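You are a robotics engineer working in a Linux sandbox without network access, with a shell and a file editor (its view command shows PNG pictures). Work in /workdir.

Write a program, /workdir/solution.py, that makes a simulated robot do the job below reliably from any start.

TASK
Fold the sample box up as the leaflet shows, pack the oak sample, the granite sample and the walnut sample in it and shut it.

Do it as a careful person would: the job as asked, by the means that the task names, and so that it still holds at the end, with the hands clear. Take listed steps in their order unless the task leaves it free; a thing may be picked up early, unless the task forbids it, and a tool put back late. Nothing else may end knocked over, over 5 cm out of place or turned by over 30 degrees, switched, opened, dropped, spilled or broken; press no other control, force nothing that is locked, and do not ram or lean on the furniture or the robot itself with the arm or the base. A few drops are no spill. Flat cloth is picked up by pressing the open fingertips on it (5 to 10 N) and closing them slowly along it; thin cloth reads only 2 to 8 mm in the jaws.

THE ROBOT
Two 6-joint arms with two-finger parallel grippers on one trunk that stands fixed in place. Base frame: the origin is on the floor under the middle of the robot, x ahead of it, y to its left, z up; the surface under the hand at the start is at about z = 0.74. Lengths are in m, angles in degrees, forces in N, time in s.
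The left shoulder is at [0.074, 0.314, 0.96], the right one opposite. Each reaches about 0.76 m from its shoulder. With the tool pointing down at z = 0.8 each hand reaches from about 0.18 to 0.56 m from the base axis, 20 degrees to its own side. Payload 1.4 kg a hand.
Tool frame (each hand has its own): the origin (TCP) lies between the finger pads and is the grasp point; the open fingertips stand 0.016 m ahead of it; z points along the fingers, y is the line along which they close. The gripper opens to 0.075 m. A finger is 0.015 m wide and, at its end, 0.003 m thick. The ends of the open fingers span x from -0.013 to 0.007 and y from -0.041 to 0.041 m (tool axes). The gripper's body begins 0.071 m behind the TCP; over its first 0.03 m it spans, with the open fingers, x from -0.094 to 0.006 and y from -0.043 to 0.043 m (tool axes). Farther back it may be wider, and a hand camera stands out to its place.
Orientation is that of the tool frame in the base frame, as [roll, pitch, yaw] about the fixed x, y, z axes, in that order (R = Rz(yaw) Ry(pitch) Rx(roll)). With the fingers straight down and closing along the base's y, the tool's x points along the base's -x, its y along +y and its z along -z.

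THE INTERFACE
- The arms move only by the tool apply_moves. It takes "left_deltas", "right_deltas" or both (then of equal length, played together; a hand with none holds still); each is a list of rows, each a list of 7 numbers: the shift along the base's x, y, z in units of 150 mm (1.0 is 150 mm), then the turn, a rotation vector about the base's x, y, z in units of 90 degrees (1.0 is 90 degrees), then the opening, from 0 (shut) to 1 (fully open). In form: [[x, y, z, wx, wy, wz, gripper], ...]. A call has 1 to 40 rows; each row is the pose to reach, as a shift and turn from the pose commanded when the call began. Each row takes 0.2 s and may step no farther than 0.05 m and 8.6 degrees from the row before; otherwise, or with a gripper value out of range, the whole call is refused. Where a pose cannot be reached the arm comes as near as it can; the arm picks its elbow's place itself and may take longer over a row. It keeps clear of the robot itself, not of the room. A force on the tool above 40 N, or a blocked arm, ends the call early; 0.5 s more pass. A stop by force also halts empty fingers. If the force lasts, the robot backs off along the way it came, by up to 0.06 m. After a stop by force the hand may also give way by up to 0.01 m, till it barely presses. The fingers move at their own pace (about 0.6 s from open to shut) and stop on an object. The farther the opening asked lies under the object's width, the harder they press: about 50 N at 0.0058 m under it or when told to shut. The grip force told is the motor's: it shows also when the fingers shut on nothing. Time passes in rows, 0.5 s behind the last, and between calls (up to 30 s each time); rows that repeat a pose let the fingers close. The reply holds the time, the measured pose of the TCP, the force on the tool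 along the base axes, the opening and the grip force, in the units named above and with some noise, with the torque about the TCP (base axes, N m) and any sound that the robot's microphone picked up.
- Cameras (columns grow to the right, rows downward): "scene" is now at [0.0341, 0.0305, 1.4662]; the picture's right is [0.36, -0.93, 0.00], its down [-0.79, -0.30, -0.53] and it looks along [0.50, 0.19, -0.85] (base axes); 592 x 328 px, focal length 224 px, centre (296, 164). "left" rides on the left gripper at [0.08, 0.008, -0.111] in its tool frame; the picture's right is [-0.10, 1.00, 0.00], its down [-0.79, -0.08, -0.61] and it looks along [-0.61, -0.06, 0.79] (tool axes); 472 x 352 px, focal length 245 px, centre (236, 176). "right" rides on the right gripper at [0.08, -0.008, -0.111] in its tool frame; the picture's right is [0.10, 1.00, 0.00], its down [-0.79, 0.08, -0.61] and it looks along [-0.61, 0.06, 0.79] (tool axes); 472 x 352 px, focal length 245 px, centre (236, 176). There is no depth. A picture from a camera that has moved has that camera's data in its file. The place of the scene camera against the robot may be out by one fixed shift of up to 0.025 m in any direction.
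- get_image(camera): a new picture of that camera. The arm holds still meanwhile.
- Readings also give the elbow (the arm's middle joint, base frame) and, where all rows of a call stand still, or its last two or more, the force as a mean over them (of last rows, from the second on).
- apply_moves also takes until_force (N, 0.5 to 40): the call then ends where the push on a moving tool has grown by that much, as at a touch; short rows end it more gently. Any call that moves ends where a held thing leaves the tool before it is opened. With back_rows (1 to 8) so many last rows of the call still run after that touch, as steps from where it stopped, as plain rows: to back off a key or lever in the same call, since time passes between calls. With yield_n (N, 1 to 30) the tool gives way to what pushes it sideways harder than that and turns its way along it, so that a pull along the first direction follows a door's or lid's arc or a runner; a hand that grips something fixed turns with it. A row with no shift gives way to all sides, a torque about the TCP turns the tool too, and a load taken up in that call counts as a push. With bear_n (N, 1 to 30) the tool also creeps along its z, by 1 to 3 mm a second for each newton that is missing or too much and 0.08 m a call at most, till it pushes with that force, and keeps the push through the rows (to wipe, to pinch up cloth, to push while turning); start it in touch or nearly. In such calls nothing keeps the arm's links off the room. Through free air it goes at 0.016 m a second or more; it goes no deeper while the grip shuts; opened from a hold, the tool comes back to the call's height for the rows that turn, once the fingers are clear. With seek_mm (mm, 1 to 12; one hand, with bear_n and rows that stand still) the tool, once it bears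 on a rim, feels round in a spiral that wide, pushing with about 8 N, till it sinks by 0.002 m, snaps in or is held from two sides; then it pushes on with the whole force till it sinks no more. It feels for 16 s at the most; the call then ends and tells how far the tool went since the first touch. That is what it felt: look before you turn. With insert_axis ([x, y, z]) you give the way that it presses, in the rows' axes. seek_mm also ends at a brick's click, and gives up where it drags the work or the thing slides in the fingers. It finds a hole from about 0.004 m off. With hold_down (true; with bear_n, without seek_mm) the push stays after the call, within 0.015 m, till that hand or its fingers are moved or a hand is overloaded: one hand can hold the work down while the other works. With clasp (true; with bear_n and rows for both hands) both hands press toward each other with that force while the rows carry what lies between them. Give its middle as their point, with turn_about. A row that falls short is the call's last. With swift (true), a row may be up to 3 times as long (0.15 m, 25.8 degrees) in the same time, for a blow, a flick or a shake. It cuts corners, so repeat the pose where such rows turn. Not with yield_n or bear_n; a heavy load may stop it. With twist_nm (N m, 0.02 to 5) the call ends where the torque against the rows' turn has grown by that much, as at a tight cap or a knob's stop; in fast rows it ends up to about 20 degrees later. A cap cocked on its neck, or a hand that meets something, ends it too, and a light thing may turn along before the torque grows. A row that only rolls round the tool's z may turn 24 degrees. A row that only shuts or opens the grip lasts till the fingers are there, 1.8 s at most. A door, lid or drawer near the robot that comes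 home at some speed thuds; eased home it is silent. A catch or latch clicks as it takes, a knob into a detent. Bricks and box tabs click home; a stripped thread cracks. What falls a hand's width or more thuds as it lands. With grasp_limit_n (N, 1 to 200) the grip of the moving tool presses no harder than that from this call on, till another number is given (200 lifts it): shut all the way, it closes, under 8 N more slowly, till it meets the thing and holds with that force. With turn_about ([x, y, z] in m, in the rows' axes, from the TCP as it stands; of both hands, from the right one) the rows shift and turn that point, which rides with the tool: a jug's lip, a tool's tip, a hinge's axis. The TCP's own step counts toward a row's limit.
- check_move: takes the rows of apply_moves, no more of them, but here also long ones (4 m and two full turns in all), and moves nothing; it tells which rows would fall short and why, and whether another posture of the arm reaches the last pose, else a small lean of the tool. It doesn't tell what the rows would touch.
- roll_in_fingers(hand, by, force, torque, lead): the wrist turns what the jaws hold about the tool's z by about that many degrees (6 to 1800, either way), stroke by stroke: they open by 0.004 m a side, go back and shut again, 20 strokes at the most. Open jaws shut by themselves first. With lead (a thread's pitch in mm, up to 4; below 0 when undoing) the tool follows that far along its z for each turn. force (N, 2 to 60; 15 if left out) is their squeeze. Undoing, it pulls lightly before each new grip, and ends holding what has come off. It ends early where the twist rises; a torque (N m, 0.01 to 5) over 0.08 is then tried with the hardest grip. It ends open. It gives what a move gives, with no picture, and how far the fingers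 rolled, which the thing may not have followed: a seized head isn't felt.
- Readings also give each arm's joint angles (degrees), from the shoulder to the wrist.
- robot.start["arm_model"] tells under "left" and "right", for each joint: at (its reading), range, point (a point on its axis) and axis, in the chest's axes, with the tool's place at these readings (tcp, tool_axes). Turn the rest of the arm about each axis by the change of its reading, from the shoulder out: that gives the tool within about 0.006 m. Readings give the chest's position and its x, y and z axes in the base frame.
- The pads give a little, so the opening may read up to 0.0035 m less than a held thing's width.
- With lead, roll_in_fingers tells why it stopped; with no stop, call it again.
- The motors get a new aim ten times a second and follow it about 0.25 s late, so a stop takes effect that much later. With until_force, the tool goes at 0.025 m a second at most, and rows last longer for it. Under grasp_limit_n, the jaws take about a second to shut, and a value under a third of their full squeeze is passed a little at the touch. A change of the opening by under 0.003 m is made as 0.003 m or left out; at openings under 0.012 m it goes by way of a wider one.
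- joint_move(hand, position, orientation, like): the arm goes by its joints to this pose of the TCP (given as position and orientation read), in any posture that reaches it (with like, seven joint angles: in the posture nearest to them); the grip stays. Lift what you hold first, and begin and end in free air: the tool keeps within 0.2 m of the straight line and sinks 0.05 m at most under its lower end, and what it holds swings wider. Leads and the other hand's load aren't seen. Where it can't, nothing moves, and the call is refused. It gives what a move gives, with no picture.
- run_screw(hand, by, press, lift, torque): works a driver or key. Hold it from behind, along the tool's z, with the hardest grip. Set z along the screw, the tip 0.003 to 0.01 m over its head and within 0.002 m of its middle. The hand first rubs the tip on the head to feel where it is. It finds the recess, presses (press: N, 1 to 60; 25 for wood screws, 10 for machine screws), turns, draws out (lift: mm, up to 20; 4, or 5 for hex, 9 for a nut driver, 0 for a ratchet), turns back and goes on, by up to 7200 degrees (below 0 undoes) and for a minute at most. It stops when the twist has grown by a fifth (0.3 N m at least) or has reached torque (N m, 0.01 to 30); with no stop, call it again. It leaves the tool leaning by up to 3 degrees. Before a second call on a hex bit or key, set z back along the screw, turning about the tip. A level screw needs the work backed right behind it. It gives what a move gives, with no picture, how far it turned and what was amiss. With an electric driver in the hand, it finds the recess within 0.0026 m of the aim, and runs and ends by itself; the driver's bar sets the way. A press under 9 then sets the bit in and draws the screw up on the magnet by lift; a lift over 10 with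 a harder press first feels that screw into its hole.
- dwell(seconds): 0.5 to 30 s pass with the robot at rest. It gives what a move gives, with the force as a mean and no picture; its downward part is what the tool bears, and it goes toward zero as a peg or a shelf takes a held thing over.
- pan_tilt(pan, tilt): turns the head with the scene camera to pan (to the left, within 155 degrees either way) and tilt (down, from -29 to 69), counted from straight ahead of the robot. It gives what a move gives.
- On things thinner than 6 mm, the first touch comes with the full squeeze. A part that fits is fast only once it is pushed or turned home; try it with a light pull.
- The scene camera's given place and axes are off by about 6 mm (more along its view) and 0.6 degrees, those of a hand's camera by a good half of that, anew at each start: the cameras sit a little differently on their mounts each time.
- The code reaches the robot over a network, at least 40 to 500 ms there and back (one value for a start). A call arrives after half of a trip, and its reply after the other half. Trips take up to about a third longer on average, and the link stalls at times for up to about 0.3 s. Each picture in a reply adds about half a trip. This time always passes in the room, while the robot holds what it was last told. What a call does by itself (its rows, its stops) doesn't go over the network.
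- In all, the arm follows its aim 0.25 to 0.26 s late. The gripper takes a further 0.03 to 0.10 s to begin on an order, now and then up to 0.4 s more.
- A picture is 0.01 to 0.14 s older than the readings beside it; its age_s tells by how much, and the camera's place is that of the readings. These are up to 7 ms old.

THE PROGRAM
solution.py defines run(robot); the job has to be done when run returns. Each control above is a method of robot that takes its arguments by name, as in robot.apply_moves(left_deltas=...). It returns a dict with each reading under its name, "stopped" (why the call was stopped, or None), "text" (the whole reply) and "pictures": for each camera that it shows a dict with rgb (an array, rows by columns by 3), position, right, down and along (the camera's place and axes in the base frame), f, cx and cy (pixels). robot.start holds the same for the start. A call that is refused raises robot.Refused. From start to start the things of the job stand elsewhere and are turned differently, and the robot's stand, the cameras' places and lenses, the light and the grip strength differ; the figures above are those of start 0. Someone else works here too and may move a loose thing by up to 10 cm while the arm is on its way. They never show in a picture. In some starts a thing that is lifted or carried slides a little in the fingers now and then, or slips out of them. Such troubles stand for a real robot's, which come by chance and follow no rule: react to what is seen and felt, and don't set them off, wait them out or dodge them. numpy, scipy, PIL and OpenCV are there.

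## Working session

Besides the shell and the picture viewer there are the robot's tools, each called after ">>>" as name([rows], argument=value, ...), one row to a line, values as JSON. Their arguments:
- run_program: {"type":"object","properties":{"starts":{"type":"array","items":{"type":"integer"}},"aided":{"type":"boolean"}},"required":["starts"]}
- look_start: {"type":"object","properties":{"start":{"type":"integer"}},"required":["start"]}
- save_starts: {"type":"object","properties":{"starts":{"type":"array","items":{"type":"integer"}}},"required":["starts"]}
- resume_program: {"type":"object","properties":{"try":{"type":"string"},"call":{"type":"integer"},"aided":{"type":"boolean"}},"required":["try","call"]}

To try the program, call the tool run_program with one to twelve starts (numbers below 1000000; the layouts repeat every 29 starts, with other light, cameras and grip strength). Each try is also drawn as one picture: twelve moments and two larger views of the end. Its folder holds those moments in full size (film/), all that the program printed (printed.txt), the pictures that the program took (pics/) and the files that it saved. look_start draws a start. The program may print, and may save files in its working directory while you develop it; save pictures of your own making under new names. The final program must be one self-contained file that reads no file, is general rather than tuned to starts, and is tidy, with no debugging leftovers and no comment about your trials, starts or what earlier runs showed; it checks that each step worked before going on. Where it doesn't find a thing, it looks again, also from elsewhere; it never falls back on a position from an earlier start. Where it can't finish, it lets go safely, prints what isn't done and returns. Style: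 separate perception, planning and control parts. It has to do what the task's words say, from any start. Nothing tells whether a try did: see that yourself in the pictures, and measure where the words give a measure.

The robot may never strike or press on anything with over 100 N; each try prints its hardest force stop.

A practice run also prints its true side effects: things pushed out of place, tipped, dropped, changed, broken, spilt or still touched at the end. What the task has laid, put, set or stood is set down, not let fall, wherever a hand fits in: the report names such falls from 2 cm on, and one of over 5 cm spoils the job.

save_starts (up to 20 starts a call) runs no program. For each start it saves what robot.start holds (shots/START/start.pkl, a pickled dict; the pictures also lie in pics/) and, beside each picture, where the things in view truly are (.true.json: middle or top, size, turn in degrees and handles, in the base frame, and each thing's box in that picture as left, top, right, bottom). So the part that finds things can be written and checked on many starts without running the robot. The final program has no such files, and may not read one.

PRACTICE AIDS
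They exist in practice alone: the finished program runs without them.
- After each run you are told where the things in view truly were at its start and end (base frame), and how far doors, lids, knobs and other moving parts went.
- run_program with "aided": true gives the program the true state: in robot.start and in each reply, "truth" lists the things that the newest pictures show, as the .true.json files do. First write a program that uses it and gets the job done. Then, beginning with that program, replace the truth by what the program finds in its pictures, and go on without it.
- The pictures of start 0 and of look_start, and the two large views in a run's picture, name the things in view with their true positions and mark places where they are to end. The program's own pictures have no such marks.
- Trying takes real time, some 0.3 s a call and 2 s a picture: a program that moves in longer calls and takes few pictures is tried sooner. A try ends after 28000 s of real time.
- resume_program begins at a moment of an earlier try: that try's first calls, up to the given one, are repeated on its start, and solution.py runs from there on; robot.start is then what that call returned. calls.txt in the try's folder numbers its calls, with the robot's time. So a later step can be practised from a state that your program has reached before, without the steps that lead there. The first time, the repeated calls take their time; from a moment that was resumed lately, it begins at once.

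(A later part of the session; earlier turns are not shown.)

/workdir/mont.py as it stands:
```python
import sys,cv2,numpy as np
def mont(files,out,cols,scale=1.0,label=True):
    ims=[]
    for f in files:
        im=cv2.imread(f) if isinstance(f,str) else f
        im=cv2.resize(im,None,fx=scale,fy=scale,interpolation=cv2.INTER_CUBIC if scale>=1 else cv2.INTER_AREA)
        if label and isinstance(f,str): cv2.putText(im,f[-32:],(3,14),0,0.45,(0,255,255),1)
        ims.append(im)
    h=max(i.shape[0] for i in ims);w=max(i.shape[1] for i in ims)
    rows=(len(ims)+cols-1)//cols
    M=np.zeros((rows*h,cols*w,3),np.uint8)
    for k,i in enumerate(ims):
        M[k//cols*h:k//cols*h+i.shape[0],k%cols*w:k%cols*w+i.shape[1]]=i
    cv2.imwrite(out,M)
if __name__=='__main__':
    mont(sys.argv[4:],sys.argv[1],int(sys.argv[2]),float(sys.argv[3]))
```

```bash
cd /workdir; cat src/ctl.py; echo ------; cat src/geo.py; echo -----; cat src/box.py; echo; cat mk.sh rs.sh last.sh
```

```text
STIFF=np.array([80,80,80,11,11,10.])
LAG=np.radians([.3,.7,.5,.4,.55,.45])
class Trouble(Exception): pass
Aim=namedtuple('Aim','T g F M',defaults=(None,np.zeros(3),np.zeros(3)))
DATA=[]
def tip(T,gap=0.0):
    """tool pose whose fingertip (inner face, gap mm from the middle) is at T"""
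    return T@shift(0,-gap,-16)
class Arm:
    def __init__(s,name,start):
        s.name=name
        chest=pose(start['chest position'],Rotation.from_matrix(np.array(start['chest axes']).T).as_matrix())
        s.chain=s.nominal=Chain(start['arm_model'][name],chest); s.fix=np.zeros(18)
        s.read(start); s.sent=s.T.copy(); s.aim=Aim(s.T.copy(),1.0); s.qa=s.q.copy(); s.bias=np.zeros(6); s.way=np.zeros(6); s.lag=LAG.copy(); s.lost=False
    def correct(s,x):
        s.fix=x;s.chain=s.nominal.corrected(x);s.aim=s.aim._replace(T=s.chain.forward(s.qa)[0]);s.T=s.chain.forward(s.q)[0]
    def read(s,r):
        n=s.name
        s.told=pose(r[n+'_position'],Rotation.from_euler('xyz',r[n+'_orientation'],degrees=True).as_matrix())
        s.f=np.array(r.get(n+'_mean force',r[n+'_ft_force'])); s.t=np.array(r[n+'_wrist_torque'])
        s.w=r[n+'_gripper_width']; s.gf=r[n+'_grip_force']
        s.q=s.nominal.solve(s.told,np.radians(r[n+'_joint angles'])[JOINTS])[0]; s.T=s.chain.forward(s.q)[0]
    def command(s,q,way,aim):
        J=s.chain.forward(q)[1]
        qc=q+s.bias+way*s.lag+J.T@np.r_[aim.F,aim.M]/STIFF
        return s.nominal.forward(np.clip(qc,s.chain.range[:,0]+0.005,s.chain.range[:,1]-0.005))[0]
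    def extend(s,out,m,q):
        last,_,q0,way=out[-1] if out else (s.sent,None,s.qa,s.way)
        way=np.clip(way+3*(q-q0)/LAG,-1,1);C=s.command(q,way,m)
        n=int(max(1,np.ceil(np.linalg.norm(C[:3,3]-last[:3,3])/0.048),np.ceil(angle_between(C,last)/8.4)))
        out+=[(blend(last,C,k/n),m,q,way) for k in range(1,n+1)]
    def rows(s,aims,step,deg):
        out=[];a0,q=s.aim,s.qa
        for a in aims:
            if a.g is None: a=a._replace(g=a0.g)
            n=int(max(1,np.ceil(np.linalg.norm(a.T[:3,3]-a0.T[:3,3])*1000/step-1e-6),np.ceil(angle_between(a.T,a0.T)/deg-1e-6),np.ceil(np.linalg.norm(np.subtract(a.F,a0.F))/6)))
            for k in np.arange(1,n+1)/n:
                m=Aim(blend(a0.T,a.T,k),*[np.asarray(x)+k*(np.asarray(y)-x) for x,y in zip(a0[1:],a[1:])])
                q,err=s.chain.solve(m.T,q,0.02)
                if err>0.003: raise Trouble(f'{s.name} cannot reach {m.T[:3,3]} {m.T[:3,2]} q={np.degrees(q).round()} err {err:.3f}')
                s.extend(out,m,q)
            a0=a
        return out
    def swing(s,aim):
        if aim.g is None: aim=aim._replace(g=s.aim.g)
        q1,err=s.chain.search(aim.T,s.qa,0.02)
        if err>0.003: raise Trouble(f'{s.name} cannot reach {aim.T[:3,3]} {aim.T[:3,2]} q={np.degrees(q1).round()} err {err:.3f}')
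        n=int(max(1,np.abs(q1-s.qa).max()/0.1,np.linalg.norm(aim.T[:3,3]-s.aim.T[:3,3])/0.04));out=[]
        for k in np.arange(1,n+1)/n:
            q=s.qa+k*(q1-s.qa);s.extend(out,Aim(s.chain.forward(q)[0],aim.g),q)
        return out
class Rig:
    def __init__(s,robot):
        s.robot=robot; s.shown={}; s.truth={}; s.n=0; s.heard=[]; s.note={}; s.film=[]
        start=dict(robot.start)
        try: mem=pickle.load(open('/workdir/resume.pkl','rb')) if start['clock']>0 else None
        except Exception as e: print('no resume state',e); mem=None
        if mem: start['arm_model']=mem['model']
        s.model=start['arm_model']
        s.L=Arm('left',start); s.R=Arm('right',start); s.take(start); s.n=0; s.states={}
        if mem:
            s.n=mem['n'];s.states=mem['states'];s.truth={**mem['states'][s.n]['truth'],**s.truth}
            for a in (s.L,s.R): a.sent,aim,a.qa,a.bias,a.way,a.lag,fix=mem['states'][s.n][a.name];a.correct(fix);a.aim=Aim(*aim)
            s.note=mem['states'][s.n]['note']
    def save(s):
        s.states[s.n]={a.name:(a.sent,tuple(a.aim),a.qa,a.bias,a.way,a.lag,a.fix) for a in (s.L,s.R)}|{'truth':dict(s.truth),'note':dict(s.note)}
        pickle.dump(dict(model=s.model,states=s.states),open('states.pkl','wb'))
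    def take(s,r):
        s.n+=1
        ex=[l for l in r.get('text','').split('\n') if l and not l.startswith(('left_','right_','chest','head pan','clock','stops so far','left joints','right joints'))]
        if ex and 'pictures' in r and not r['pictures'] or any('click' in l or 'thud' in l for l in ex): print('  says:',ex)
        if 'left_position' in r:
            s.last=r; s.L.read(r); s.R.read(r)
        if r.get('truth'): s.truth.update({t['name']:t for t in r['truth']}); s.seen=[t['name'] for t in r['truth']]
        return r
    def image(s,cam):
        r=s.take(s.robot.get_image(camera=cam));s.save()
        p=r['pictures'][cam];a={'left':s.L,'right':s.R}.get(cam)
        pic=Picture(p)
        if a: pic.q=a.q.copy();pic.mount=inverse(a.told)@pic.T;pic.T=a.T@pic.mount@nudge(a.fix[12:])
        else: pic.T=pic.T@s.note.get('scene',np.eye(4))
        for b in (s.L,s.R):
            for h in (hand_hulls(b.T,b.w) if b is a else arm_hulls(b.T,b.w,b.chain.forward(b.q)[2])): pic.hide(h,3 if b.fix.any() else 8)
        if not a: pic.spread=np.array([2]*3+[.2]*3) if 'scene' in s.note else np.array([15]*3+[.5]*3)
        s.film.append(dict(n=s.n,cam=cam,raw=p,T=pic.T,B=s.note.get('B'),truth=r.get('truth'),hands=[(a.T,a.w,a.chain.forward(a.q)[2]) for a in (s.L,s.R)]));pickle.dump(s.film,open('film.pkl','wb'))
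        return pic
    def head(s,pan,tilt): s.take(s.robot.pan_tilt(pan=pan,tilt=tilt));s.save()
    def wait(s,t): s.take(s.robot.dwell(seconds=t));s.save()
    def play(s,rows,hold=0,**kw):
        n=max(len(r) for r in rows.values())+hold
        rows={a:r+[r[-1]]*(n-len(r)) for a,r in rows.items()}
        for i in range(0,n,40):
            args={a.name+'_deltas':[[*((C[:3,3]-a.sent[:3,3])/0.15).tolist(),*(unspin(C[:3,:3]@a.sent[:3,:3].T)/(np.pi/2)).tolist(),float(np.clip(m.g,0,1))] for C,m,_,_ in r[i:i+40]] for a,r in rows.items()}
            res=s.take(s.robot.apply_moves(**args,**kw))
            for a,r in rows.items(): a.sent,a.aim,a.qa,a.way=r[i:i+40][-1]
            short=[a for a in rows if a.name+' hand out of reach' in res['text']]
            for a in ((s.L,s.R) if res['stopped'] else short):
                J=a.chain.forward(a.q)[1]
                a.sent=a.told.copy() if res['stopped'] else a.nominal.forward(a.q-J.T@np.r_[a.f,a.t]/STIFF)[0]
                a.aim=Aim(a.T.copy(),a.aim.g);a.qa=a.q.copy();a.lost=True
            s.save()
            if res['stopped'] or short: break
        return res
    def move(s,paths,step=25,deg=7,hold=1,**kw):
        return s.play({a:a.rows(w,step,deg) for a,w in paths.items()},hold,**kw)
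    def swing(s,aims,hold=1):
        lost=[a for a in aims if a.lost]
        for a in lost: a.lost=False
        res=s.play({a:a.swing(w) for a,w in aims.items()},hold+bool(lost))
        for a in lost:
            if not a.lost:
                W=a.nominal.forward(a.qa)[0];a.sent=pose(a.sent[:3,3]+a.told[:3,3]-W[:3,3],a.told[:3,:3]@W[:3,:3].T@a.sent[:3,:3]);s.move({a:[a.aim]})
        return res
    def settle(s,*arms):
        for a in arms: a.bias=a.bias+a.qa-a.q
        s.move({a:[a.aim] for a in arms})
    def box(s):
        if 'B' in s.note: return s.note['B']
        b=s.truth['sample box']; yaw=b['yaw']+90
        return pose([*b['centre'][:2],TABLE])@turn(Z,yaw)
    def hinge(s,name): return s.truth['sample box '+name]['now']
    def angles(s):
        ab=lambda n:''.join(w[0] for w in n.split()[2:]).upper()
        b=s.truth.get('sample box')
        return (f"box {b['centre']} {b['yaw']+90} t{b['tilt']} " if b else '')+' '.join(f"{ab(n)}={t['now']:.0f}" for n,t in s.truth.items() if n in s.seen and 'now' in t and (abs(t['now']-s.shown.get(n,0))>.9 and not s.shown.update({n:t['now']})))
    def log(s,tag,*arms):
        B=s.box();t=''
        for a in arms:
            t+=f" | {a.name[0]} tip {np.round(apply(inverse(B)@a.T,[0,0,.016])*1000).astype(int)} err {np.round(B[:3,:3].T@(a.T-a.aim.T)[:3,3]*1000).astype(int)} {np.degrees(B[:3,:3].T@unspin(a.T@a.aim.T.T if 0 else a.T[:3,:3]@a.aim.T[:3,:3].T)).round().astype(int)} F {np.round(B[:3,:3].T@a.f).astype(int)} w{a.w*1000:.0f}"
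        print(f"[{s.n}] {tag}: {s.angles()}{t}")

PARK={'left':pose([.26,.3,1.0])@DOWN,'right':pose([.27,-.46,1.0])@turn(Z,-37)@DOWN}
------
import numpy as np, cv2, pickle, copy
from scipy.ndimage import map_coordinates
from scipy.optimize import least_squares
from collections import namedtuple
from scipy.spatial.transform import Rotation
np.set_printoptions(precision=3,suppress=True,linewidth=170)
X,Y,Z=np.eye(3)
TABLE=0.74
def unit(v):
    v=np.asarray(v,float); return v/np.linalg.norm(v)
def spin(vec):
    return cv2.Rodrigues(np.asarray(vec,float))[0]
def unspin(R):
    return Rotation.from_matrix(R[:3,:3]).as_rotvec()
def pose(p=(0,0,0),R=np.eye(3)):
    T=np.eye(4); T[:3,:3]=R; T[:3,3]=p; return T
def shift(x=0,y=0,z=0):
    return pose(np.array([x,y,z],float)/1000)
def turn(axis,deg,about=(0,0,0)):
    R=spin(unit(axis)*np.radians(deg)); c=np.asarray(about,float)/1000
    return pose(c-R@c,R)
def inverse(T):
    return pose(-T[:3,:3].T@T[:3,3],T[:3,:3].T)
def apply(T,P):
    return np.asarray(P)@T[:3,:3].T+T[:3,3]
def blend(A,B,s):
    return pose(A[:3,3]+s*(B[:3,3]-A[:3,3]),spin(s*unspin(B[:3,:3]@A[:3,:3].T))@A[:3,:3])
def angle_between(A,B):
    return np.degrees(np.linalg.norm(unspin(A[:3,:3]@B[:3,:3].T)))
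def nudge(x):
    return pose(np.asarray(x[:3])/1000,spin(np.radians(x[3:])))
def offset(T):
    return np.r_[T[:3,3]*1000,np.degrees(unspin(T))]
DOWN=pose(R=np.diag([-1.,1,-1]))
JOINTS=[0,1,3,4,5,6]
class Chain:
    def __init__(s,model,chest):
        s.at=np.radians(model['at'])[JOINTS]; s.range=np.radians(model['range'])[JOINTS]
        s.point=apply(chest,np.array(model['point'])[JOINTS]); s.axis=np.array([chest[:3,:3]@unit(a) for a in np.array(model['axis'])[JOINTS]])
        s.tool=chest@pose(model['tcp'],Rotation.from_matrix(np.array(model['tool_axes']).T).as_matrix())
    def corrected(s,x):
        c=copy.copy(s);B=pose(s.point[0])@nudge(x[6:12])@pose(-s.point[0])
        c.at=s.at-np.radians(x[:6]);c.point=apply(B,s.point);c.axis=s.axis@B[:3,:3].T;c.tool=B@s.tool
        return c
    def forward(s,q):
        R=np.eye(3);t=np.zeros(3);pts=np.empty((6,3));axs=np.empty((6,3))
        for i in range(6):
            pts[i]=R@s.point[i]+t;axs[i]=R@s.axis[i]
            Ri=spin(s.axis[i]*(q[i]-s.at[i]))
            t=t+R@(s.point[i]-Ri@s.point[i]);R=R@Ri
        T=pose(t,R)@s.tool
        return T,np.r_[np.cross(axs,T[:3,3]-pts).T,axs.T],pts
    def solve(s,T,q,margin=0.0,rounds=40):
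        q=np.array(q,float);w=np.array([1,1,1,.2,.2,.2])
        for _ in range(rounds):
            T1,J,_=s.forward(q)
            e=w*np.r_[T[:3,3]-T1[:3,3],unspin(T[:3,:3]@T1[:3,:3].T)]
            if np.linalg.norm(e)<1e-4: break
            J=w[:,None]*J
            d=np.linalg.solve(J.T@J+1e-4*np.eye(6),J.T@e)
            q=np.clip(q+d*min(1,0.35/max(np.abs(d).max(),1e-9)),s.range[:,0]+margin,s.range[:,1]-margin)
        return q,np.linalg.norm(e)
    def search(s,T,q=None,margin=0.0):
        az=np.arctan2(*(T[:3,3]-0.2*T[:3,2]-s.point[0])[1::-1])
        best=(None,9)
        seeds=[] if q is None else [q]
        seeds+=[np.r_[az,np.radians(r)] for r in ([20,80,70,90,0],[50,60,10,90,0],[20,100,40,50,-60],[20,100,40,130,60])]
        for q0 in seeds:
            r=s.solve(T,q0,margin)
            if r[1]<best[1]: best=r
            if best[1]<1e-3: break
        return best
-----
Panel=namedtuple('Panel','parent about axis outline')
def panels():
    def both(half): return half+[(u,-v) for u,v in half[::-1]]
    P={'floor':Panel(None,None,None,both([(-76.5,101.5),(76.5,101.5)])),
       'front':Panel('floor',(-76.5,0,1.5),Y,both([(-125.6,101),(-76.5,101)])),
       'top':Panel('front',(-125.6,0,1.5),Y,both([(-132.4,98.5),(-125.6,98.5)])),
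       'inner':Panel('top',(-132.4,0,1.5),Y,both([(-180.3,96),(-132.4,98.5)])),
       'back':Panel('floor',(76.5,0,1.5),-Y,both([(76.5,100.5),(125.4,100.5)])),
       'lid':Panel('back',(125.4,0,1.5),-Y,both([(125.4,97),(269.5,97)])),
       'tuck':Panel('lid',(269.5,0,1.5),-Y,both([(269.5,91),(310,79.5)]))}
    for s in (1,-1):
        m=lambda pts:[(u,v*s) for u,v in pts][::s]
        P['side',s]=Panel('floor',(0,101.5*s,1.5),X*s,m([(-73.2,150.5),(73.2,150.5),(73.2,101.5),(-73.2,101.5)]))
        P['front ear',s]=Panel(('side',s),(-73.2,0,1.5),Y,m([(-133,103),(-133,139.5),(-114,148.7),(-73.2,148.7),(-73.2,103)]))
        P['back ear',s]=Panel(('side',s),(73.2,0,1.5),-Y,m([(73.2,148),(111,148),(130,138.5),(130,103),(73.2,103)]))
        P['wing',s]=Panel('lid',(0,97*s,1.5),X*s,m([(131,97),(137,111),(149,123),(173,137.3),(246,137.3),(263,97)]))
    return P
PANELS=panels()
def frame(B,angles,name):
    p=PANELS[name]
    return B if p.parent is None else frame(B,angles,p.parent)@turn(p.axis,angles.get(name,0),p.about)
TRUE={'front':'front wall','top':'wall top','inner':'inner wall','back':'back wall','lid':'lid','tuck':'lid flap',**{(k,s):f"{'left' if s>0 else 'right'} {n}" for s in (1,-1) for k,n in (('side','side'),('front ear','front ear'),('back ear','back ear'),('wing','lid wing'))}}

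#!/bin/bash
cd /workdir; cat src/geo.py src/ctl.py src/box.py src/see0.py "$@" > solution.py; python3 -m py_compile solution.py
#!/bin/bash
# rs.sh runfolder n : prepare the state for resuming
cd /workdir; python3 - <<P
import pickle
m=pickle.load(open('runs/$1/states.pkl','rb'));m['n']=$2;assert $2 in m['states'];pickle.dump(m,open('resume.pkl','wb'))
P
#!/bin/bash
# montage of the pictures of the last run: last.sh cols scale [skip]
cd /workdir; R=${RUN:-$(ls -d runs/* | tail -1)}; echo $R
python3 - <<P
import glob,cv2,numpy as np
from mont import mont
fs=[f for f in sorted(glob.glob('$R/pics/*.png')) if not f.split('/')[-1].startswith('000')]
fs=fs[${3:-0}:][:${4:-12}]
ims=[]
for f in fs:
    i=cv2.imread(f)
    if 'scene' not in f: i=i[::-1,::-1]
    else: i=i[:,60:532]
    i=(255*(i/255.)**0.75).astype('u1').copy()
    cv2.putText(i,f.split('/')[-1][:-4],(3,14),0,0.5,(0,255,255),1);ims.append(i)
mont(ims,'v/a.png',${1:-3},${2:-1.2})
P
```

```bash
cd /workdir; cat exp/s1.py
```

```text
def att(yaw=0,lean=0,pit=0): return turn(Z,yaw)@turn(X,lean)@turn(Y,-pit)@DOWN
def hand(B,u,v,h,yaw=0,lean=0,pit=0): return B@shift(u,v,h)@att(yaw,lean,pit)
def aim(T,gap=0,finger=0,F=(0,0,0),M=(0,0,0),grip=None):
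    """fingertip at T; finger=+1/-1: that finger's inner face"""
    C=T@shift(0,-finger*gap/2,-16);F=np.array(F,float)
    return Aim(C,gap/75 if grip is None else grip,F,np.array(M,float)+np.cross(T[:3,3]-C[:3,3],F))
def up(T,h): return shift(0,0,h)@T
def rise(a,h,g=None): return Aim(up(a.aim.T,h),g)
VIEWS={'right':[(-60,0,130,0,0,0),(-30,-130,100,0,55,25),(-20,110,110,0,-50,30),(0,-60,140,85,0,0),(0,40,140,-85,0,0),(60,-30,130,30,10,30),(-60,-50,100,-40,-10,10),(20,0,150,10,25,5)],
 'left':[(-40,130,140,-60,0,25),(-60,100,110,-90,0,30),(-100,80,120,-20,-30,15),(0,140,130,-100,20,35),(-100,60,100,0,-35,10),(40,130,110,-50,0,45),(-60,180,180,-60,0,15),(20,130,110,30,-45,0),(-60,100,100,-140,35,0)]}
def calib(g,a,B,slack):
    pics=[];B0=pose(B[:3,3])
    for w in VIEWS[a.name]:
        for k in (0,1,2,3):
            T=hand(B0,*w);T[:3,3]+=.03*k*unit((a.chain.point[0]-T[:3,3])*[1,1,0])
            try: g.swing({a:Aim(T,1)});break
            except Trouble as e: pass
        else: print('skip',w);continue
        pics.append(g.image(a.name))
    g.swing({a:Aim(PARK[a.name])})
    g.note['B']=calibrate(a,pics,B,slack);g.save();return g.note['B']
def true_angles(g): return {k:g.truth['sample box '+n]['now'] for k,n in TRUE.items() if 'sample box '+n in g.truth}
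def state(g,cams=('scene',),peek=False):
    pics=[g.image(c) for c in cams];A=true_angles(g)
    if peek: return
    b=g.truth['sample box'];Bt=pose([*b['centre'][:2],TABLE])@turn(Z,b['yaw']+90)
    f=fit(pics,g.note.get('gauge',np.eye(4))@Bt,A,box=(4,4,.3,.1,.1,1),reaches=(6,4,3,2,2));g.note['B']=f.B;g.save()
    return f.B,A
def survey(g,T):
    g.swing({g.R:Aim(T,1)});return state(g,('right',))
def park(g,*arms): g.swing({a:Aim(PARK[a.name]) for a in arms})
def drag(g,B,goal,N=7):
    R=g.R;p0=B[:3,3]+.003*Z;d=np.r_[goal-p0[:2],0];T0=pose(p0)@att(0,0,8);T1=pose(d)@T0;F=-N*Z+.45*N*unit(d)
    g.swing({R:aim(up(T0,70),0)})
    g.move({R:[aim(up(T0,8),0),aim(T0,0),aim(T0,0,F=-N*Z)]},step=15);g.log('pressed',R)
    g.move({R:[aim(T0,0,F=F),aim(T1,0,F=F)]},step=12)
    g.log('dragged',R)
    g.move({R:[aim(T1,0,F=-N*Z),aim(T1,0),aim(up(T1,80),0)]})
def leaning(arm,p,lean,flip=1):
    az=np.degrees(np.arctan2(*(p-arm.chain.point[0])[1::-1]))
    return pose(p)@turn(Z,az)@turn(Y,-lean)@turn(Z,90*flip)@DOWN
def hold(g,arm,T,force=15):
    g.swing({arm:aim(up(T,80),0)})
    g.move({arm:[aim(up(T,8),0),aim(T,0),aim(T,0,F=(0,0,-force))]},step=15)
def let_go(g,arm,h=90):
    g.move({arm:[Aim(arm.aim.T),rise(arm,h)]});park(g,arm)
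def crease_left(g,B,top=86):
    L,R=g.L,g.R;v=B[:3,1]
    hold(g,L,leaning(L,apply(B,[0,.118,.004]),35),9);g.log('hold',L)
    T=lambda y,h=0: hand(B,0,y,h,0,5,0)
    g.swing({R:aim(T(-170,50),75,-1)})
    g.move({R:[aim(T(-163,8),75,-1),aim(T(-163),75,-1,F=-3*Z),aim(T(-151),75,-1,F=-3*Z+1.5*v),aim(T(-151),75,-1,F=5.5*v-3*Z)]},step=12,hold=2);g.log('push',R)
    def P(a,push,depth,lean,pit,lift=2):
        H=B@turn(X,-a,(0,101.5,1.5))
        return aim(pose(apply(H,[0,-.151,0]),B[:3,:3])@att(0,lean,pit)@shift(0,0,depth),75,-1,F=push*H[:3,1]+np.interp(a,[5,25],[.5,1])*lift*H[:3,2])
    f=np.interp
    W=lambda a,push:P(a,push,0,f(a,[40,80],[5,-6]),f(a,[40,80],[0,24]))
    g.move({R:[W(a,f(a,[20,45],[5.5,4.5])) for a in range(4,81,4)]},step=45,hold=1);state(g,peek=1);g.log('up',R,L)
    g.move({R:[W(a,f(a,[15,45],[1.5,4.5])) for a in range(76,3,-6)]+[aim(T(-175,25),75,-1)]},step=45);state(g,peek=1);g.log('down',R,L)
    b=g.truth['sample box'];t=np.degrees(np.arcsin((b['centre'][2]-.7415)/.1015));print('t',t)
    V=lambda a,push=0,lift=2:P(a,push,22,35,f(a,[15,54],[0,15]),lift)
    t=max(t,5)
    g.move({R:[Aim(shift(*(-30*v))@V(t,0,0).T),V(t,0,0),V(t,1,1)]+[V(a,f(a,[t,35],[2,0])) for a in np.linspace(t,54,10)[1:]]},step=25,hold=2);state(g,peek=1);g.log('hooked',R,L)
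    def G(a,gap=0,k=1):
        H=B@turn(X,-a,(0,101.5,1.5))
        return aim(pose(apply(H,[0,-.127,0]),B[:3,:3])@att(0,88-a,f(a,[15,54,80],[0,15,25])),gap,-1,F=1.7*k*H[:3,2]+f(a,[54,70],[0,2])*H[:3,1])
    g.move({R:[G(54,75)]+[G(54,x) for x in (60,45,30,15,0)]},hold=3);state(g,peek=1);g.log('pinch',R,L)
    g.move({R:[G(a) for a in range(58,top+1,4)]},hold=2);state(g,peek=1);g.log('top',R,L)
    g.move({R:[G(a,0,(a-45)/(top-45)) for a in range(top,44,-4)]},hold=2)
    let_go(g,L);state(g,peek=1);g.log('held',R)
def carry(g,C):
    R=g.R
    G=lambda h,a=35:aim(up(side_grip(C,-1,a,25),h))
    g.move({R:[G(70)]},step=15,deg=4);state(g,peek=1);g.log('over',R)
    g.move({R:[G(0)]},step=15);g.note['B']=C;state(g);g.log('down',R);print(offset(inverse(C)@g.box()).round(1))
def side_grip(B,s,a,r,pit=28,hand_angle=None):
    T=frame(B,{('side',s):a},('side',s))@shift(0,s*(101.5+r),1.5)
    return pose(T[:3,3],B[:3,:3])@att(0,-s*(90-(a if hand_angle is None else hand_angle)),pit)
def turn_side(g,B,s,a0,top,r):
    R=g.R;ax=B[:3,0]*s
    def P(a,k=1,**kw): return aim(side_grip(B,s,a,r),**{**dict(gap=0,F=(0,0,-6*k),M=ax*k*min(.35,.1+(a-a0)/100)),**kw})
    g.move({R:[P(a) for a in np.linspace(a0,top,20)]},hold=3);state(g,peek=1);g.log('turned',R)
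    rest=.65*(top-25)+5
    g.move({R:[P(a,k) for a,k in zip(np.linspace(top,rest,8),np.linspace(1,0,8))]+[P(rest,0,gap=25)]},hold=2)
    g.move({R:[rise(R,80)]});state(g);g.log('free',R)
def begin(g):
    L,R=g.L,g.R
    g.head(-25,55);park(g,L,R)
    p=g.image('scene');Bt=g.box();B=calib(g,R,Bt,10)
    g.note['gauge']=pose(B[:3,3]-Bt[:3,3])
    f=fit([p],B,{},box=[1e-3]*6,reaches=(15,10,6,4,3,2,2));g.note['scene']=inverse(p.T)@f.cameras[0];print('scene',offset(g.note['scene']).round(1),f.share)
    return B
def run1(robot):
    g=Rig(robot);L,R=g.L,g.R
    B=begin(g)
    drag(g,B,np.array([.41,-.31]),10);park(g,R)
    B,A=state(g);B1,A=survey(g,hand(B,-40,0,170));print('scene vs hand',offset(inverse(B)@B1).round(1));B=B1;park(g,R)
    g.log('there');B=calib(g,L,B,.7)
    crease_left(g,B)
def fork_side(g,B,s,a,r=25):
    R=g.R;G=side_grip(B,s,a,r,hand_angle=max(a,35))
    g.swing({R:aim(up(G@shift(0,0,-45),30),26)})
    g.move({R:[aim(G@shift(0,0,-45),26),aim(G,26)]},hold=1);g.log('fork',R)
    g.move({R:[aim(G,0)]},hold=4);g.log('pinch',R)
def grip(point,z,x): return pose(np.array(point)/1000,np.c_[x,np.cross(z,x),z])
def place(x,y,yaw): return pose([x,y,TABLE])@turn(Z,yaw)
def yaw_of(B): return np.degrees(np.arctan2(B[1,0],B[0,0]))
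def take(g,arm,G,gap=26,back=50,then=None):
    g.swing({arm:aim(up(G@shift(0,0,-back),30),gap)})
    g.move({arm:[aim(G@shift(0,0,-back),gap),aim(G,gap)]},hold=1)
    g.move({arm:[aim(G if then is None else then,gap),aim(G if then is None else then,0)]},hold=4)
def leave(g,arm,G,gap=26,back=60):
    g.move({arm:[aim(G,gap)]},hold=3);g.move({arm:[aim(G@shift(0,0,-back),gap)]})
def slide(g,B,A,goals,s=-1):
    R=g.R;G=frame(np.eye(4),A,('side',s))@grip((30,s*125,1.5),-s*Y,-X)
    take(g,R,B@G);g.log('took',R)
    g.move({R:[aim(up(C@G,1)) for C in goals]},step=15,deg=4,hold=2);g.log('slid',R)
    leave(g,R,goals[-1]@G)
def tilted(arm,T,deg):
    d=unit((arm.chain.point[0]-T[:3,3])*[1,1,0])
    return pose(T[:3,3],turn(np.cross(Z,d),deg)[:3,:3]@T[:3,:3])
def feasible(arm,aims):
    q=arm.chain.search(aims[0].T,arm.qa,.05)[0]
    for a in aims:
        q,e=arm.chain.solve(a.T,q,.05)
        if e>.002: return False
    return True
def fold_ear(g,B,A,k,top,r=42,h=27):
    R=g.R;end=1 if k[0]=='back ear' else -1;s=k[1]
    S=frame(B,A,('side',s));G=S@grip((end*73.2,s*(100+h),1.5),-s*Y,-end*X)   # x: along the wall into the tray
    finger=1 if G[:3,1]@S[:3,2]>0 else -1
    def P(e,tilt,clear=7,k=1):
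        c,n=np.cos(np.radians(e)),np.sin(np.radians(e))
        along=-r*c-1.5*n;inward=r*n-1.5*c-np.interp(e,[60,95],[6,0])
        gap=max(inward+1.5+clear,4)
        f=k*.14*max(e-A[k0]+10,0)/130/(r/1000)*(n*G[:3,0]+c*S[:3,2]*np.interp(clear,[0,3],[c>0,1]))
        return aim(tilted(R,G@shift(along-7,finger*inward,0),tilt),gap,finger,F=f)
    k0=k
    for tilt in (0,4,8,12,16,20):
        first=P(A[k]-14,tilt,k=0)
        way=[P(e,tilt,np.interp(e,[110,140],[7,0])) for e in np.linspace(A[k],top,22)]
        if feasible(R,[Aim(up(first.T,45))]+way): break
    else: raise Trouble('no reach for ear')
    g.swing({R:Aim(up(first.T,45),first.g)});g.settle(R)
    g.move({R:[first]});g.log(f'ear {tilt}',R)
    g.move({R:way},hold=4);state(g,peek=1);g.log('over',R)
    back=[P(e,tilt,-1.5,k) for e,k in zip(np.linspace(top-10,95,6),np.linspace(.8,0,6))]+[P(80,tilt,8,0)]
    g.move({R:back+[Aim(up(back[-1].T,45))]});R.bias=np.zeros(6)
def roll_aim(B,phi,pair,lean,gap,r=36,k=1,push=0,down=0):
    """tip of the inner finger on the inner wall's outer face"""
    F=frame(np.eye(4),{'front':phi,'top':pair/2,'inner':pair/2},'inner');p=apply(F,[-(132.4+r)/1000,0,0])
    n=F[:3,2];t=-F[:3,0];w=-frame(np.eye(4),{'front':phi},'front')[:3,0]
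    return p,n,t,w
def roll_front(g,B,peek=()):
    R=g.R;u=B[:3,0]
    def H(p,lean): return B@pose(p)@turn(Z,-90)@att(0,lean,np.interp(lean,[0,20],[8,22]))
    def W(phi,pair,lean,gap,N,T,r=36,thick=3,extra=(0,0,0),depth=0):
        p,n,t,w=roll_aim(B,phi,pair,lean,gap,r)
        return aim(H(p,lean)@shift(0,-thick,depth),gap,1,F=B[:3,:3]@(N*n+T*t+np.array(extra)))
    def E(phi,pair,lean,N,T,out=0):
        p,n,t,w=roll_aim(B,phi,pair,lean,60,48+out)
        return aim(H(p,lean)@shift(0,-5.5,12),60,1,F=B[:3,:3]@(N*n+T*t))
    e=E(0,0,20,0,0,15)
    g.swing({R:Aim(up(e.T,40),e.g)})
    g.move({R:[e,E(0,0,20,0,0),E(0,0,20,0,-5.5)]},step=15,hold=2);g.log('edge',R)
    g.move({R:[E(p,p*.8,20,.0026*p*1.0/.06,-np.interp(p,[0,25,45],[5.5,5,2])) for p in range(3,46,3)]},step=30,hold=1);state(g,peek=1);g.log('lifted',R)
    def V(u,z,lean,gap,fu,fz): return aim(H(np.array([u,0,z])/1000,lean),gap,1,F=B[:3,:3]@[fu,0,fz])
    way=[W(phi,pair,lean,gap,N,T,thick=np.interp(phi+pair,[100,180,230],[3,1.5,0])) for phi,pair,lean,gap,N,T in [(52,45,20,60,2.8,.5),(62,55,20,60,3.4,1),(75,72,20,60,4.4,1)]]
    for part in (way+[V(-46,61,16,52,1.5,-6)],[V(-47,50,6,39,.5,-9),V(-48,40,0,34,-1.5,-9)],[V(-48,20,0,34,-3,-7),V(-48,7,0,34,-3,-5)]):
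        g.move({R:part},step=6,hold=1);state(g,peek=1);g.log('roll',R)
    G=H(np.array([-.0731,0,.008]),0)
    g.move({R:[aim(G,6,F=-3*Z),aim(G,0,F=-3*Z)]},step=3,hold=5);state(g,peek=1);g.log('squeezed',R)
    leave(g,R,G,gap=40)
def press_side(g,B,s,a0,top,force):
    R=g.R;inward=-s*B[:3,1]
    def P(a,k=1,off=0):
        S=frame(B,{('side',s):a},('side',s))
        if a<133: p=apply(S,[0,s*.1505,0])-(.007+off/1000)*inward-.0075*Z
        else: p=apply(S,[0,s*.140,0])
        slant=np.interp(a,[125,150],[20,8]);M=np.interp(a,[a0,145,top],[0,.45,force*.038]) if top>146 else .0065*(a-a0)
        F=k*max(M,0)/((.049 if a<133 else .0385)*np.sin(np.radians(max(a-90+slant,12))))
        return aim(pose(p-.005*inward,B[:3,:3])@att(-90*s,0,0),30,F=F*(np.sin(np.radians(slant))*inward-np.cos(np.radians(slant))*Z))
    first=P(a0,0,6)
    g.swing({R:Aim(up(first.T,40),first.g)})
    g.move({R:[first]+[P(a) for a in np.linspace(a0,top,18)]},hold=3);state(g,peek=1);g.log('pressed',R)
    g.move({R:[P(a,k) for a,k in zip(np.linspace(top,90,9),[1,.7,.7,.7,.7,.6,.5,.3,0])]+[P(85,0,6),Aim(up(P(85,0,6).T,40))]})
def turn_side(g,B,s,a0,top=163,r=32,press=22,cap=135):
    R=g.R;ax=B[:3,0]*s;f=np.interp
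    def P(a,k=1,gap=0):
        F=f(a,[a0,110,cap],[4,6,12])*k
        return aim(side_grip(B,s,a,r),gap,F=-F*Z,M=ax*k*(min(.38,.1+(a-a0)/120)-F*r/1000*max(0,-np.cos(np.radians(a)))))
    def Q(a,F):
        T=side_grip(B,s,a,r,hand_angle=cap);n=frame(B,{('side',s):a},('side',s))[:3,2]
        return aim(pose(-.0015*n)@T,12,-1 if T[:3,1]@n>0 else 1,F=-F*Z)
    g.move({R:[P(a) for a in np.linspace(a0,cap,16)]},hold=2);g.log('turned',R)
    g.move({R:[Q(cap,14)]*3+[Q(a,f(a,[cap,top],[14,press])) for a in np.linspace(cap,top,8)]},hold=3);state(g,peek=1);g.log('pressed',R)
    g.move({R:[Q(a,f(a,[cap,top-4,top],[9,12,press])) for a in np.linspace(top,cap,6)]+[P(cap,.7)]},hold=3)
    rest=top-66
    g.move({R:[P(a,k) for a,k in zip(np.linspace(cap,rest,8),np.linspace(.7,0,8))]+[P(rest,0,gap=25)]},hold=2)
    g.move({R:[rise(R,80)]});state(g);g.log('free',R)
def close_side(g,B,s,top=161,xi=43,press=26,u=0,wait=0):
    R=g.R;f=np.interp;inward=-s*B[:3,1];t=np.tan(np.radians(180-top));lam=np.radians(35)
    last=(.1+t*xi)/(np.sin(lam)+t*np.cos(lam))-2.5
    def P(gap,F=0,push=0,dx=0,dz=0):
        T=hand(B,u,s*(101.5-xi-dx),3+dz,0,s*f(gap,[25,70],[35,22]),18)
        return aim(T@shift(-7,s*2.5,0),gap,-s,F=-F*Z+push*inward)
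    g.swing({R:P(75,dx=-12,dz=60)})
    g.move({R:[P(75,dx=-12,dz=10),P(75,dz=4),P(75),P(75,press)]},step=12);g.log('anchored',R)
    gaps=np.linspace(75,last,17);push=lambda x:f(x,[last,35,70],[3,6,0])
    g.move({R:[P(x,press,push(x)) for x in gaps]},hold=4);state(g,peek=1);g.log('closed',R)
    if wait: g.wait(wait);state(g,peek=1);g.log('waited',R)
    g.move({R:[P(x,f(x,[last,40],[press,16]),push(x)/2) for x in gaps[::-1]]+[P(75),P(75,dx=-6,dz=60)]})
def roll_front(g,B):
    R=g.R;f=np.interp
    def H(p,lean): return B@pose(p)@turn(Z,-90)@att(0,lean,f(lean,[0,20],[8,22]))
    def W(phi,wt,iw,r,N,T,lean=20,gap=60,thick=0,depth=0):
        F=frame(np.eye(4),{'front':phi,'top':wt,'inner':iw},'inner');p=apply(F,[-(132.4+r)/1000,0,0])
        return aim(H(p,lean)@shift(-7*(depth==0),-thick,depth),gap,1,F=B[:3,:3]@(N*F[:3,2]-T*F[:3,0]))
    def E(phi,N,T,out=0): return W(phi,min(.4*phi,12),min(.4*phi,10),48+out,N,T,thick=5.5,depth=12)
    def V(u,z,lean,gap,fu,fz): return aim(H(np.array([u,0,z])/1000,lean),gap,1,F=B[:3,:3]@[fu,0,fz])
    e=E(0,0,0,15)
    g.swing({R:Aim(up(e.T,40),e.g)})
    g.move({R:[e,E(0,0,0),E(0,0,-5.5)]},step=15,hold=2);g.log('edge',R)
    parts=[[E(p,f(p,[0,25,65],[0,1.5,3]),-f(p,[0,25,45,65],[5.5,5,2,0])) for p in range(3,64,3)],
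      [W(p,12,10,36,3.5,0,thick=2.5) for p in (70,77,84,90)]+[W(91,wt,12,36,f(wt,[14,25],[5,6.5]),0,thick=f(wt,[12,60],[2.5,1])) for wt in (16,24,32,40,48,56)],
      [W(phi,wt,12,35,7,T,lean,gap) for phi,wt,T,lean,gap in ((90,63,-1,18,56),(87,72,-1,14,50))],
      [V(-43,50,6,42,.5,-8),V(-44,40,0,38,-1.5,-8)],[V(-45,20,0,37,-3,-7),V(-45,7,0,37,-3,-4)]]
    for part in parts:
        g.move({R:part},step=8,hold=1);state(g,peek=1);g.log('roll',R)
    G=H(np.array([-.0731,0,.008]),0)
    g.move({R:[aim(G,6,F=-3*Z),aim(G,0,F=-3*Z)]},step=3,hold=5);state(g,peek=1);g.log('squeezed',R)
    leave(g,R,G,gap=40)
```

```bash
cd /workdir; cat exp/s2.py; echo -----; cat exp/s3.py; echo -----; cat exp/s4.py; echo ----; cat exp/r.py; echo ----; cat v/off.py
```

```text
def crease(B,k,along=0):
    """frame on the table under a crease: y toward the flap, z up"""
    p=PANELS[k];x=np.array(p.axis,float);y=np.cross(Z,x)
    r=max((np.array(p.outline)-p.about[:2])@y[:2])
    return B@pose((np.array(p.about)*[1,1,0]+along*np.abs(x))/1000,np.c_[x,y,Z]),r
def jaw_gap(r,xi,a,lam):
    c,s=np.cos(np.radians(a)),np.sin(np.radians(a));e=np.array([np.cos(np.radians(lam)),np.sin(np.radians(lam))])
    rho=np.linspace(0,r,200)[:,None];P=rho*[c,s]+[1.5*s+xi,-1.5-1.5*c-2.5*e[1]]
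    on=P@[-e[1],e[0]]>=0;on[-1]=True
    return (P@e)[on].max()
def jaw(C,flip,xi,lam,gap,N=0,push=0,M=0,dz=0,pit=0):
    T=C@shift(0,-xi-2.5,3+dz)@turn(X,lam)@turn(Z,90-90*flip)@turn(Y,-pit)@DOWN@shift(-7*np.sign(pit),2.5*flip,0)
    return aim(T,gap,-flip,F=-N*Z-push*C[:3,1],M=M*C[:3,0])
def jaw_pass(g,C,r,flip,a0,top,N=28,pit=0,wait=0,squeeze=18):
    R=g.R;f=np.interp;xi=min(70-r*np.cos(np.radians(a0)),r+5);J=lambda *a,**k:jaw(C,flip,xi,*a,pit=pit,**k)
    depth=np.clip(r*np.sin(np.radians(a0))-2.5,0,14)
    def lean(a):
        a=min(a,125);c,s=np.cos(np.radians(a)),np.sin(np.radians(a));O=np.array([xi+r*c+1.5*s,r*s-1.5-1.5*c])
        return min(np.degrees(np.arctan2(O[1],O[0])-np.arcsin(depth/np.linalg.norm(O))),32)
    def P(a,lead,k=1,M=0):
        gap=jaw_gap(r,xi,a,lean(a))
        return J(lean(a),gap-min(lead,2.5)*(a>100),N*k*f(lean(a),[10,30],[1,.82]),f(a,[100,160],[5,2.5])*k,M)._replace(g=np.clip((gap-lead)/75,0,1))
    l0=lean(a0);M0=-.3*(a0<10)
    g.swing({R:J(l0,75,dz=50)});g.settle(R)
    g.move({R:[J(l0,75,dz=8),J(l0,75),J(l0,75,N,M=M0)]},step=12);g.log('landed',R)
    g.move({R:[J(l0,72,N,M=M0)._replace(g=x/75) for x in (70,65)]+[P(a0,12,M=M0)]},hold=4,grasp_limit_n=squeeze);g.log(f'squeezed {R.gf}',R)
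    angles=np.linspace(a0,top,int((top-a0)/4.5)+1)[1:];early=[a for a in angles if a-lean(a)<62];late=angles[len(early):]
    if early: g.move({R:[P(a,12,M=f(a,[0,15,70],[0,.2,0])) for a in early]},hold=2);state(g,peek=1);g.log(f'lifted {early[-1]:.0f} {R.gf}',R)
    if len(late): g.move({R:[P(a,f(a,[late[0],late[0]+25],[12,2.5])) for a in late]},hold=4,grasp_limit_n=200);state(g,peek=1);g.log(f'closed {R.gf}',R)
    if wait: g.wait(wait);state(g,peek=1);g.log('waited',R)
    rest=top*.5;l1=lean(rest)
    g.move({R:[P(a,0,k) for a,k in zip(np.linspace(top,rest,9)[1:],np.linspace(.9,.4,8))]+[J(l1,75,8),J(l1,75),J(l1,75,dz=55)]},grasp_limit_n=200);R.bias=np.zeros(6)
def fold_flap(g,B,k,along,flip,tops,view):
    a=0
    for top in tops:
        C,r=crease(B,k,along);jaw_pass(g,C,r,flip,a,top,wait=25*(top>172));B,A=survey(g,hand(B,*view));g.log('pass');a=A[k]
        if a<top*.35: raise Trouble('flap')
    return B,A
def wall_grip(s,u,z,pit,cam):
    """on a side wall; pit: body toward the front; cam=-1: camera toward the front"""
    return shift(u,s*101.5,z)@turn(Y,-pit)@turn(Z,90+90*cam)@DOWN
def tipped(B,a): return B@turn(Y,a,(76.5,0,1.5))
def tip_back(g,B,goal,wait=25):
    R=g.R;G=wall_grip(-1,-10,16,35,-1);f=np.interp
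    for d0,d1 in sorted(((a,b) for a in (0,5,10,15,20) for b in (0,10,20,30,40)),key=lambda d:2*d[0]+d[1]):
        B0=B@turn(Z,-d0,(-10,-101.5,0))
        P=lambda a,k=1:aim(tipped(B0@turn(Z,(d0+d1)*a/90,(76.5,0,0)),a)@G,0,F=-3*k*Z,M=.3*k*B0[:3,1]*min(a/20,1))
        way=[P(a) for a in range(0,93,4)]
        back=[P(a,f(a,[45,90],[0,1])) for a in range(88,11,-4)]
        over=[aim(up(tipped(goal,6)@G,12)),aim(goal@G,0,F=-2*Z)]
        if feasible(R,[aim(up(B0@G,70))]+way+back+over): break
    else: raise Trouble('no reach to tip')
    print(d0,d1)
    g.swing({R:aim(up(B0@G,70),40)});g.move({R:[aim(B0@G,40)]});g.move({R:[aim(B0@G,x) for x in (30,20,10,0)]},hold=4);state(g,peek=1);g.log('took',R)
    g.move({R:way},hold=2);state(g,peek=1);g.log('tipped',R)
    g.wait(wait)
    g.move({R:back});state(g,peek=1);g.log('back',R)
    g.move({R:over},step=15,hold=2);state(g,peek=1);g.log('there',R)
    g.move({R:[aim(goal@G,30)]},hold=3);g.move({R:[aim(up(goal@G@shift(0,0,-30),50),30)]})
    g.note['B']=goal
-----
import itertools
def wrap(a): return (a+180)%360-180
def bearing(arm,p): return np.degrees(np.arctan2(*(p[:2]-arm.chain.point[0][:2])[::-1]))
def within(arm,T,slack=0):
    """quick test: is the wrist inside the arm's sphere"""
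    w=apply(T,[-.044,0,-.24])-arm.chain.point[0]
    return np.hypot(np.hypot(*w[:2])-.02,w[2]-.041)<.512-slack
HAND=np.array([(x,y,z) for x,ys,z in ((97,(-29,29),-114),(111,(-29,29),-132),(12,(-55,55),-87),(-94,(-55,55),-87)) for y in ys])/1000
def grasps(arm,S):
    az=bearing(arm,S[:3,3]);y0=yaw_of(S)+90;y0+=180*(abs(wrap(az-y0))>90);side=np.sign(wrap(az-y0));out=[]
    for b,p,l,off in itertools.product((0,8,15,22,30),(0,10,20,27,34,40,45),(0,5,10),(0,10,20)):
        G=pose(S[:3,3])@turn(Z,y0)@shift(-off,0,2+25*np.sin(np.radians(l))/np.cos(np.radians(b))+7*np.sin(np.radians(p)))@att(side*b,side*l,p)
        if within(arm,aim(G).T,.004) and apply(G,HAND)[:,2].min()>TABLE+(.034 if b<20 else .02):
            out.append((b/8+(abs(p-20)/20)**2+(l/6)**2+(off/14)**2,G,(b,p,l,off)))
    return sorted(out,key=lambda o:o[0])
def pick(g,arm,S):
    for cost,G,how in grasps(arm,S):
        over=pose(.025*unit((arm.chain.point[0]-G[:3,3])*[1,1,0]))@up(G,60)
        if feasible(arm,[aim(over),aim(up(G,25)),aim(G)]): break
    else: raise Trouble('no grasp')
    print(arm.name,how)
    g.swing({arm:aim(up(over,60),75)});g.move({arm:[aim(over,75),aim(up(G,28),75)]});g.settle(arm);g.image(arm.name)
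    g.move({arm:[aim(G,75)]},step=8,hold=2);g.image(arm.name);g.log('down',arm)
    g.move({arm:[aim(G,x) for x in (70,65,60,55,50,45,40,0)]},hold=3,grasp_limit_n=200);g.image(arm.name);g.log('shut',arm)
    g.move({arm:[aim(up(G,15),0),aim(over,0)]},step=12);g.image(arm.name);g.log('up',arm);arm.bias=np.zeros(6)
    return how
def drops(arm,B,v,how):
    b,p0,l0,off=how;out=[]
    for yaw,p,l,u in itertools.product((0,180),(0,10,20,25,30,35),(-10,-5,0,5,10),(-12,0,12,24)):
        G=B@shift(u,v,3)@turn(Z,yaw)@shift(-off,0,2+25*np.sin(np.radians(l0))+7*np.sin(np.radians(p0)))@att(0,l,p)
        P=apply(inverse(B)@G,HAND)*1000
        if within(arm,aim(G).T,.004) and (P[:,2]>np.where(P[:,0]>70,(P[:,0]-76)*.87+6,np.where(P[:,0]>-90,55,10))).all():
            out.append((((p-p0)/12)**2+(l/6)**2+((u-12)/15)**2,G,(yaw,p,l,u)))
    return sorted(out,key=lambda o:o[0])
def put(g,arm,B,v,how):
    for cost,G,w in drops(arm,B,v,how):
        over=pose(.02*unit((arm.chain.point[0]-G[:3,3])*[1,1,0]))@up(G,120)
        if feasible(arm,[aim(over),aim(up(G,60)),aim(G)]): break
    else: raise Trouble('no drop')
    print(arm.name,w)
    A=arm.aim.T;g.move({arm:[Aim(pose(.03*unit((arm.chain.point[0]-A[:3,3])*[1,1,0]))@up(A,60))]})
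    g.swing({arm:aim(over,0)});g.move({arm:[aim(up(G,65),0)]});g.settle(arm);g.image(arm.name);g.log('over',arm)
    g.move({arm:[aim(up(G,15),0)]},step=10)
    g.move({arm:[aim(G,0),aim(G,0,F=-4*Z)]},step=5,hold=2,grasp_limit_n=20);g.image(arm.name);g.log('set',arm)
    g.move({arm:[aim(G,0),aim(G,58)]},hold=4,grasp_limit_n=200)
    g.move({arm:[aim(up(G,60),58),aim(over,58)]},step=15);g.image(arm.name);arm.bias=np.zeros(6)
def true_sample(g,name):
    t=g.truth[name+' sample'];return g.note['gauge']@pose([*t['centre'][:2],t['foot_top_z'][0]])@turn(Z,t['yaw'])
-----
def lid_point(b,l,rho,v=0,off=0): return apply(frame(np.eye(4),{'back':b,'lid':l},'lid'),np.array([125.4+rho,v,-off])/1000)
def pointing(p,az,e,flip): return pose(p)@turn(Z,az)@turn(Y,e-90)@turn(Z,90*flip)@DOWN
def shut(g,B,b0):
    L,R=g.L,g.R;f=np.interp;az=yaw_of(B)-168;u=B[:3,0]
    H=lambda x,z,lean:hand(B,x,0,z,-90,lean,0)
    stop=H(-82,42,35)
    g.swing({R:aim(up(stop@shift(0,0,-30),40),0)});g.move({R:[aim(stop@shift(0,0,-12),0),aim(stop,0)]},step=10);g.log('stop',R)
    def P(b,l,off=3,N=1.4,rho=None):
        n=frame(B,{'back':b,'lid':l},'lid')[:3,2]
        return aim(pointing(apply(B,lid_point(b,l,rho or f(b+l,[40,110],[120,100]),0,off)),az,f(b+l,[40,90,160],[20,25,48]),1),0,F=N*n)
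    under=P(b0,0,22,0)
    g.swing({L:Aim(up(under.T@shift(0,0,-70),30),0)});g.move({L:[Aim(under.T@shift(0,0,-50),0),under]});g.log('under',L)
    way=[P(b,(b-b0)/4,N=(b-b0)/30) for b in np.linspace(b0,82,10)]+[P(f(l,[50,68],[82,88]),l,N=f(l,[50,68],[1.4,2.5])) for l in range(13,69,5)]
    g.move({L:way},step=10,hold=2);state(g,peek=1);g.log('push',L)
    g.move({R:[aim(H(-108,45,35),0),aim(H(-108,56,14),0)]},step=10);state(g,('scene','right'),peek=1);g.log('ready',R)
    for xs in ((-98,-92,-86),(-82,-78,-74),(-71,-68,-65)):
        g.move({R:[aim(H(x,56,14),0,F=f(x,[-94,-84,-66],[0,4,6])*(u+.4*Z)) for x in xs],L:[P(88,68,N=f(x,[-94,-84],[2.5,5])) for x in xs]},step=10,hold=2);state(g,peek=1);g.log('tuck',R,L)
    g.image('right')
    g.move({L:[P(90,l,N=8) for l in (72,75,78,81)],R:[aim(H(-65,56,14),0,F=6*(u+.4*Z))]},step=10,hold=2);state(g,('scene','right'),peek=1);g.log('in',R,L)
    g.move({R:[aim(H(-80,58,14),0),aim(H(-105,75,20),0)]},step=10);state(g,('scene','right'),peek=1);g.log('away',L)
    g.move({L:[P(90,l,N=10) for l in (84,87,90)]+[P(90,90,N=14)]},step=10,hold=3);state(g,peek=1);g.log('home',L)
    g.move({L:[P(90,90,N=0),P(90,90,40,0)]},step=10);state(g,peek=1);g.log('free')
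    park(g,L,R);g.wait(30);state(g,peek=1);g.log('later')
----
def run(robot):
    g=Rig(robot);L,R=g.L,g.R
    B,A=state(g);g.log('begin')
    B,A=fold_flap(g,B,('side',-1),0,-1,(50,120,161),(-20,-60,150,0,0,10))
    slide(g,B,A,[place(.40,-.42,20),place(.39,-.42,90)])
    B,A=survey(g,hand(g.box(),-60,0,150,-90,0,10));g.log('turned')
    B,A=fold_flap(g,B,('side',1),0,1,(50,120,161),(-60,0,150,-90,0,10))
    park(g,R);state(g)
----
"""offline helpers for stored films"""
import pickle,glob,json,time,sys
for f in sorted(glob.glob('/workdir/prog/p[1-4]*.py')): exec(open(f).read())
from mont import mont
np.set_printoptions(precision=3,suppress=True,linewidth=170)
TRUE={'front':'front wall','top':'wall top','inner':'inner wall','back':'back wall','lid':'lid','tuck':'lid flap',**{(k,s):f"{'left' if s>0 else 'right'} {n}" for s in (1,-1) for k,n in (('side','side'),('front ear','front ear'),('back ear','back ear'),('wing','lid wing'))}}
def things(n):
    T={}
    for f in glob.glob(f'/workdir/shots/{n}/pics/*.true.json'):
        for t in json.load(open(f))['things']: T[t['name']]=t
    return T
def oldpic(e,grey=None):
    p=Picture(e['raw'],grey);p.T=e['T'];p.rgb=e['raw']['rgb']
    for nm,(T,w,J) in zip(('left','right'),e['hands']):
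        for h in hand_hulls(T,w*1000)+([] if nm==e['cam'] else link_hulls(T,J)): p.cover(p.free,h,0,3)
    if e['cam']=='scene': p.spread=np.array([2]*3+[.2]*3)
    return p
def drawn(p,box,T=None,flip=True):
    im=p.rgb[...,::-1].copy();im=(255*(im/255.)**.8).astype('u1');im=cv2.resize(im,None,fx=2,fy=2)
    e=visible_edges(p,inverse(p.T if T is None else T)@frames(box),np.ones(len(NAMES),bool));d,ok=misses(p,e,2)
    for x,o,dd in zip(e.pixel,ok,d): cv2.circle(im,tuple(np.round(x*2+.5).astype(int)),2,(0,255,0) if o and abs(dd)<1.2 else (0,0,255),-1)
    return im[::-1,::-1].copy() if im.shape[1]<1000 else im[:,120:1064].copy()
```

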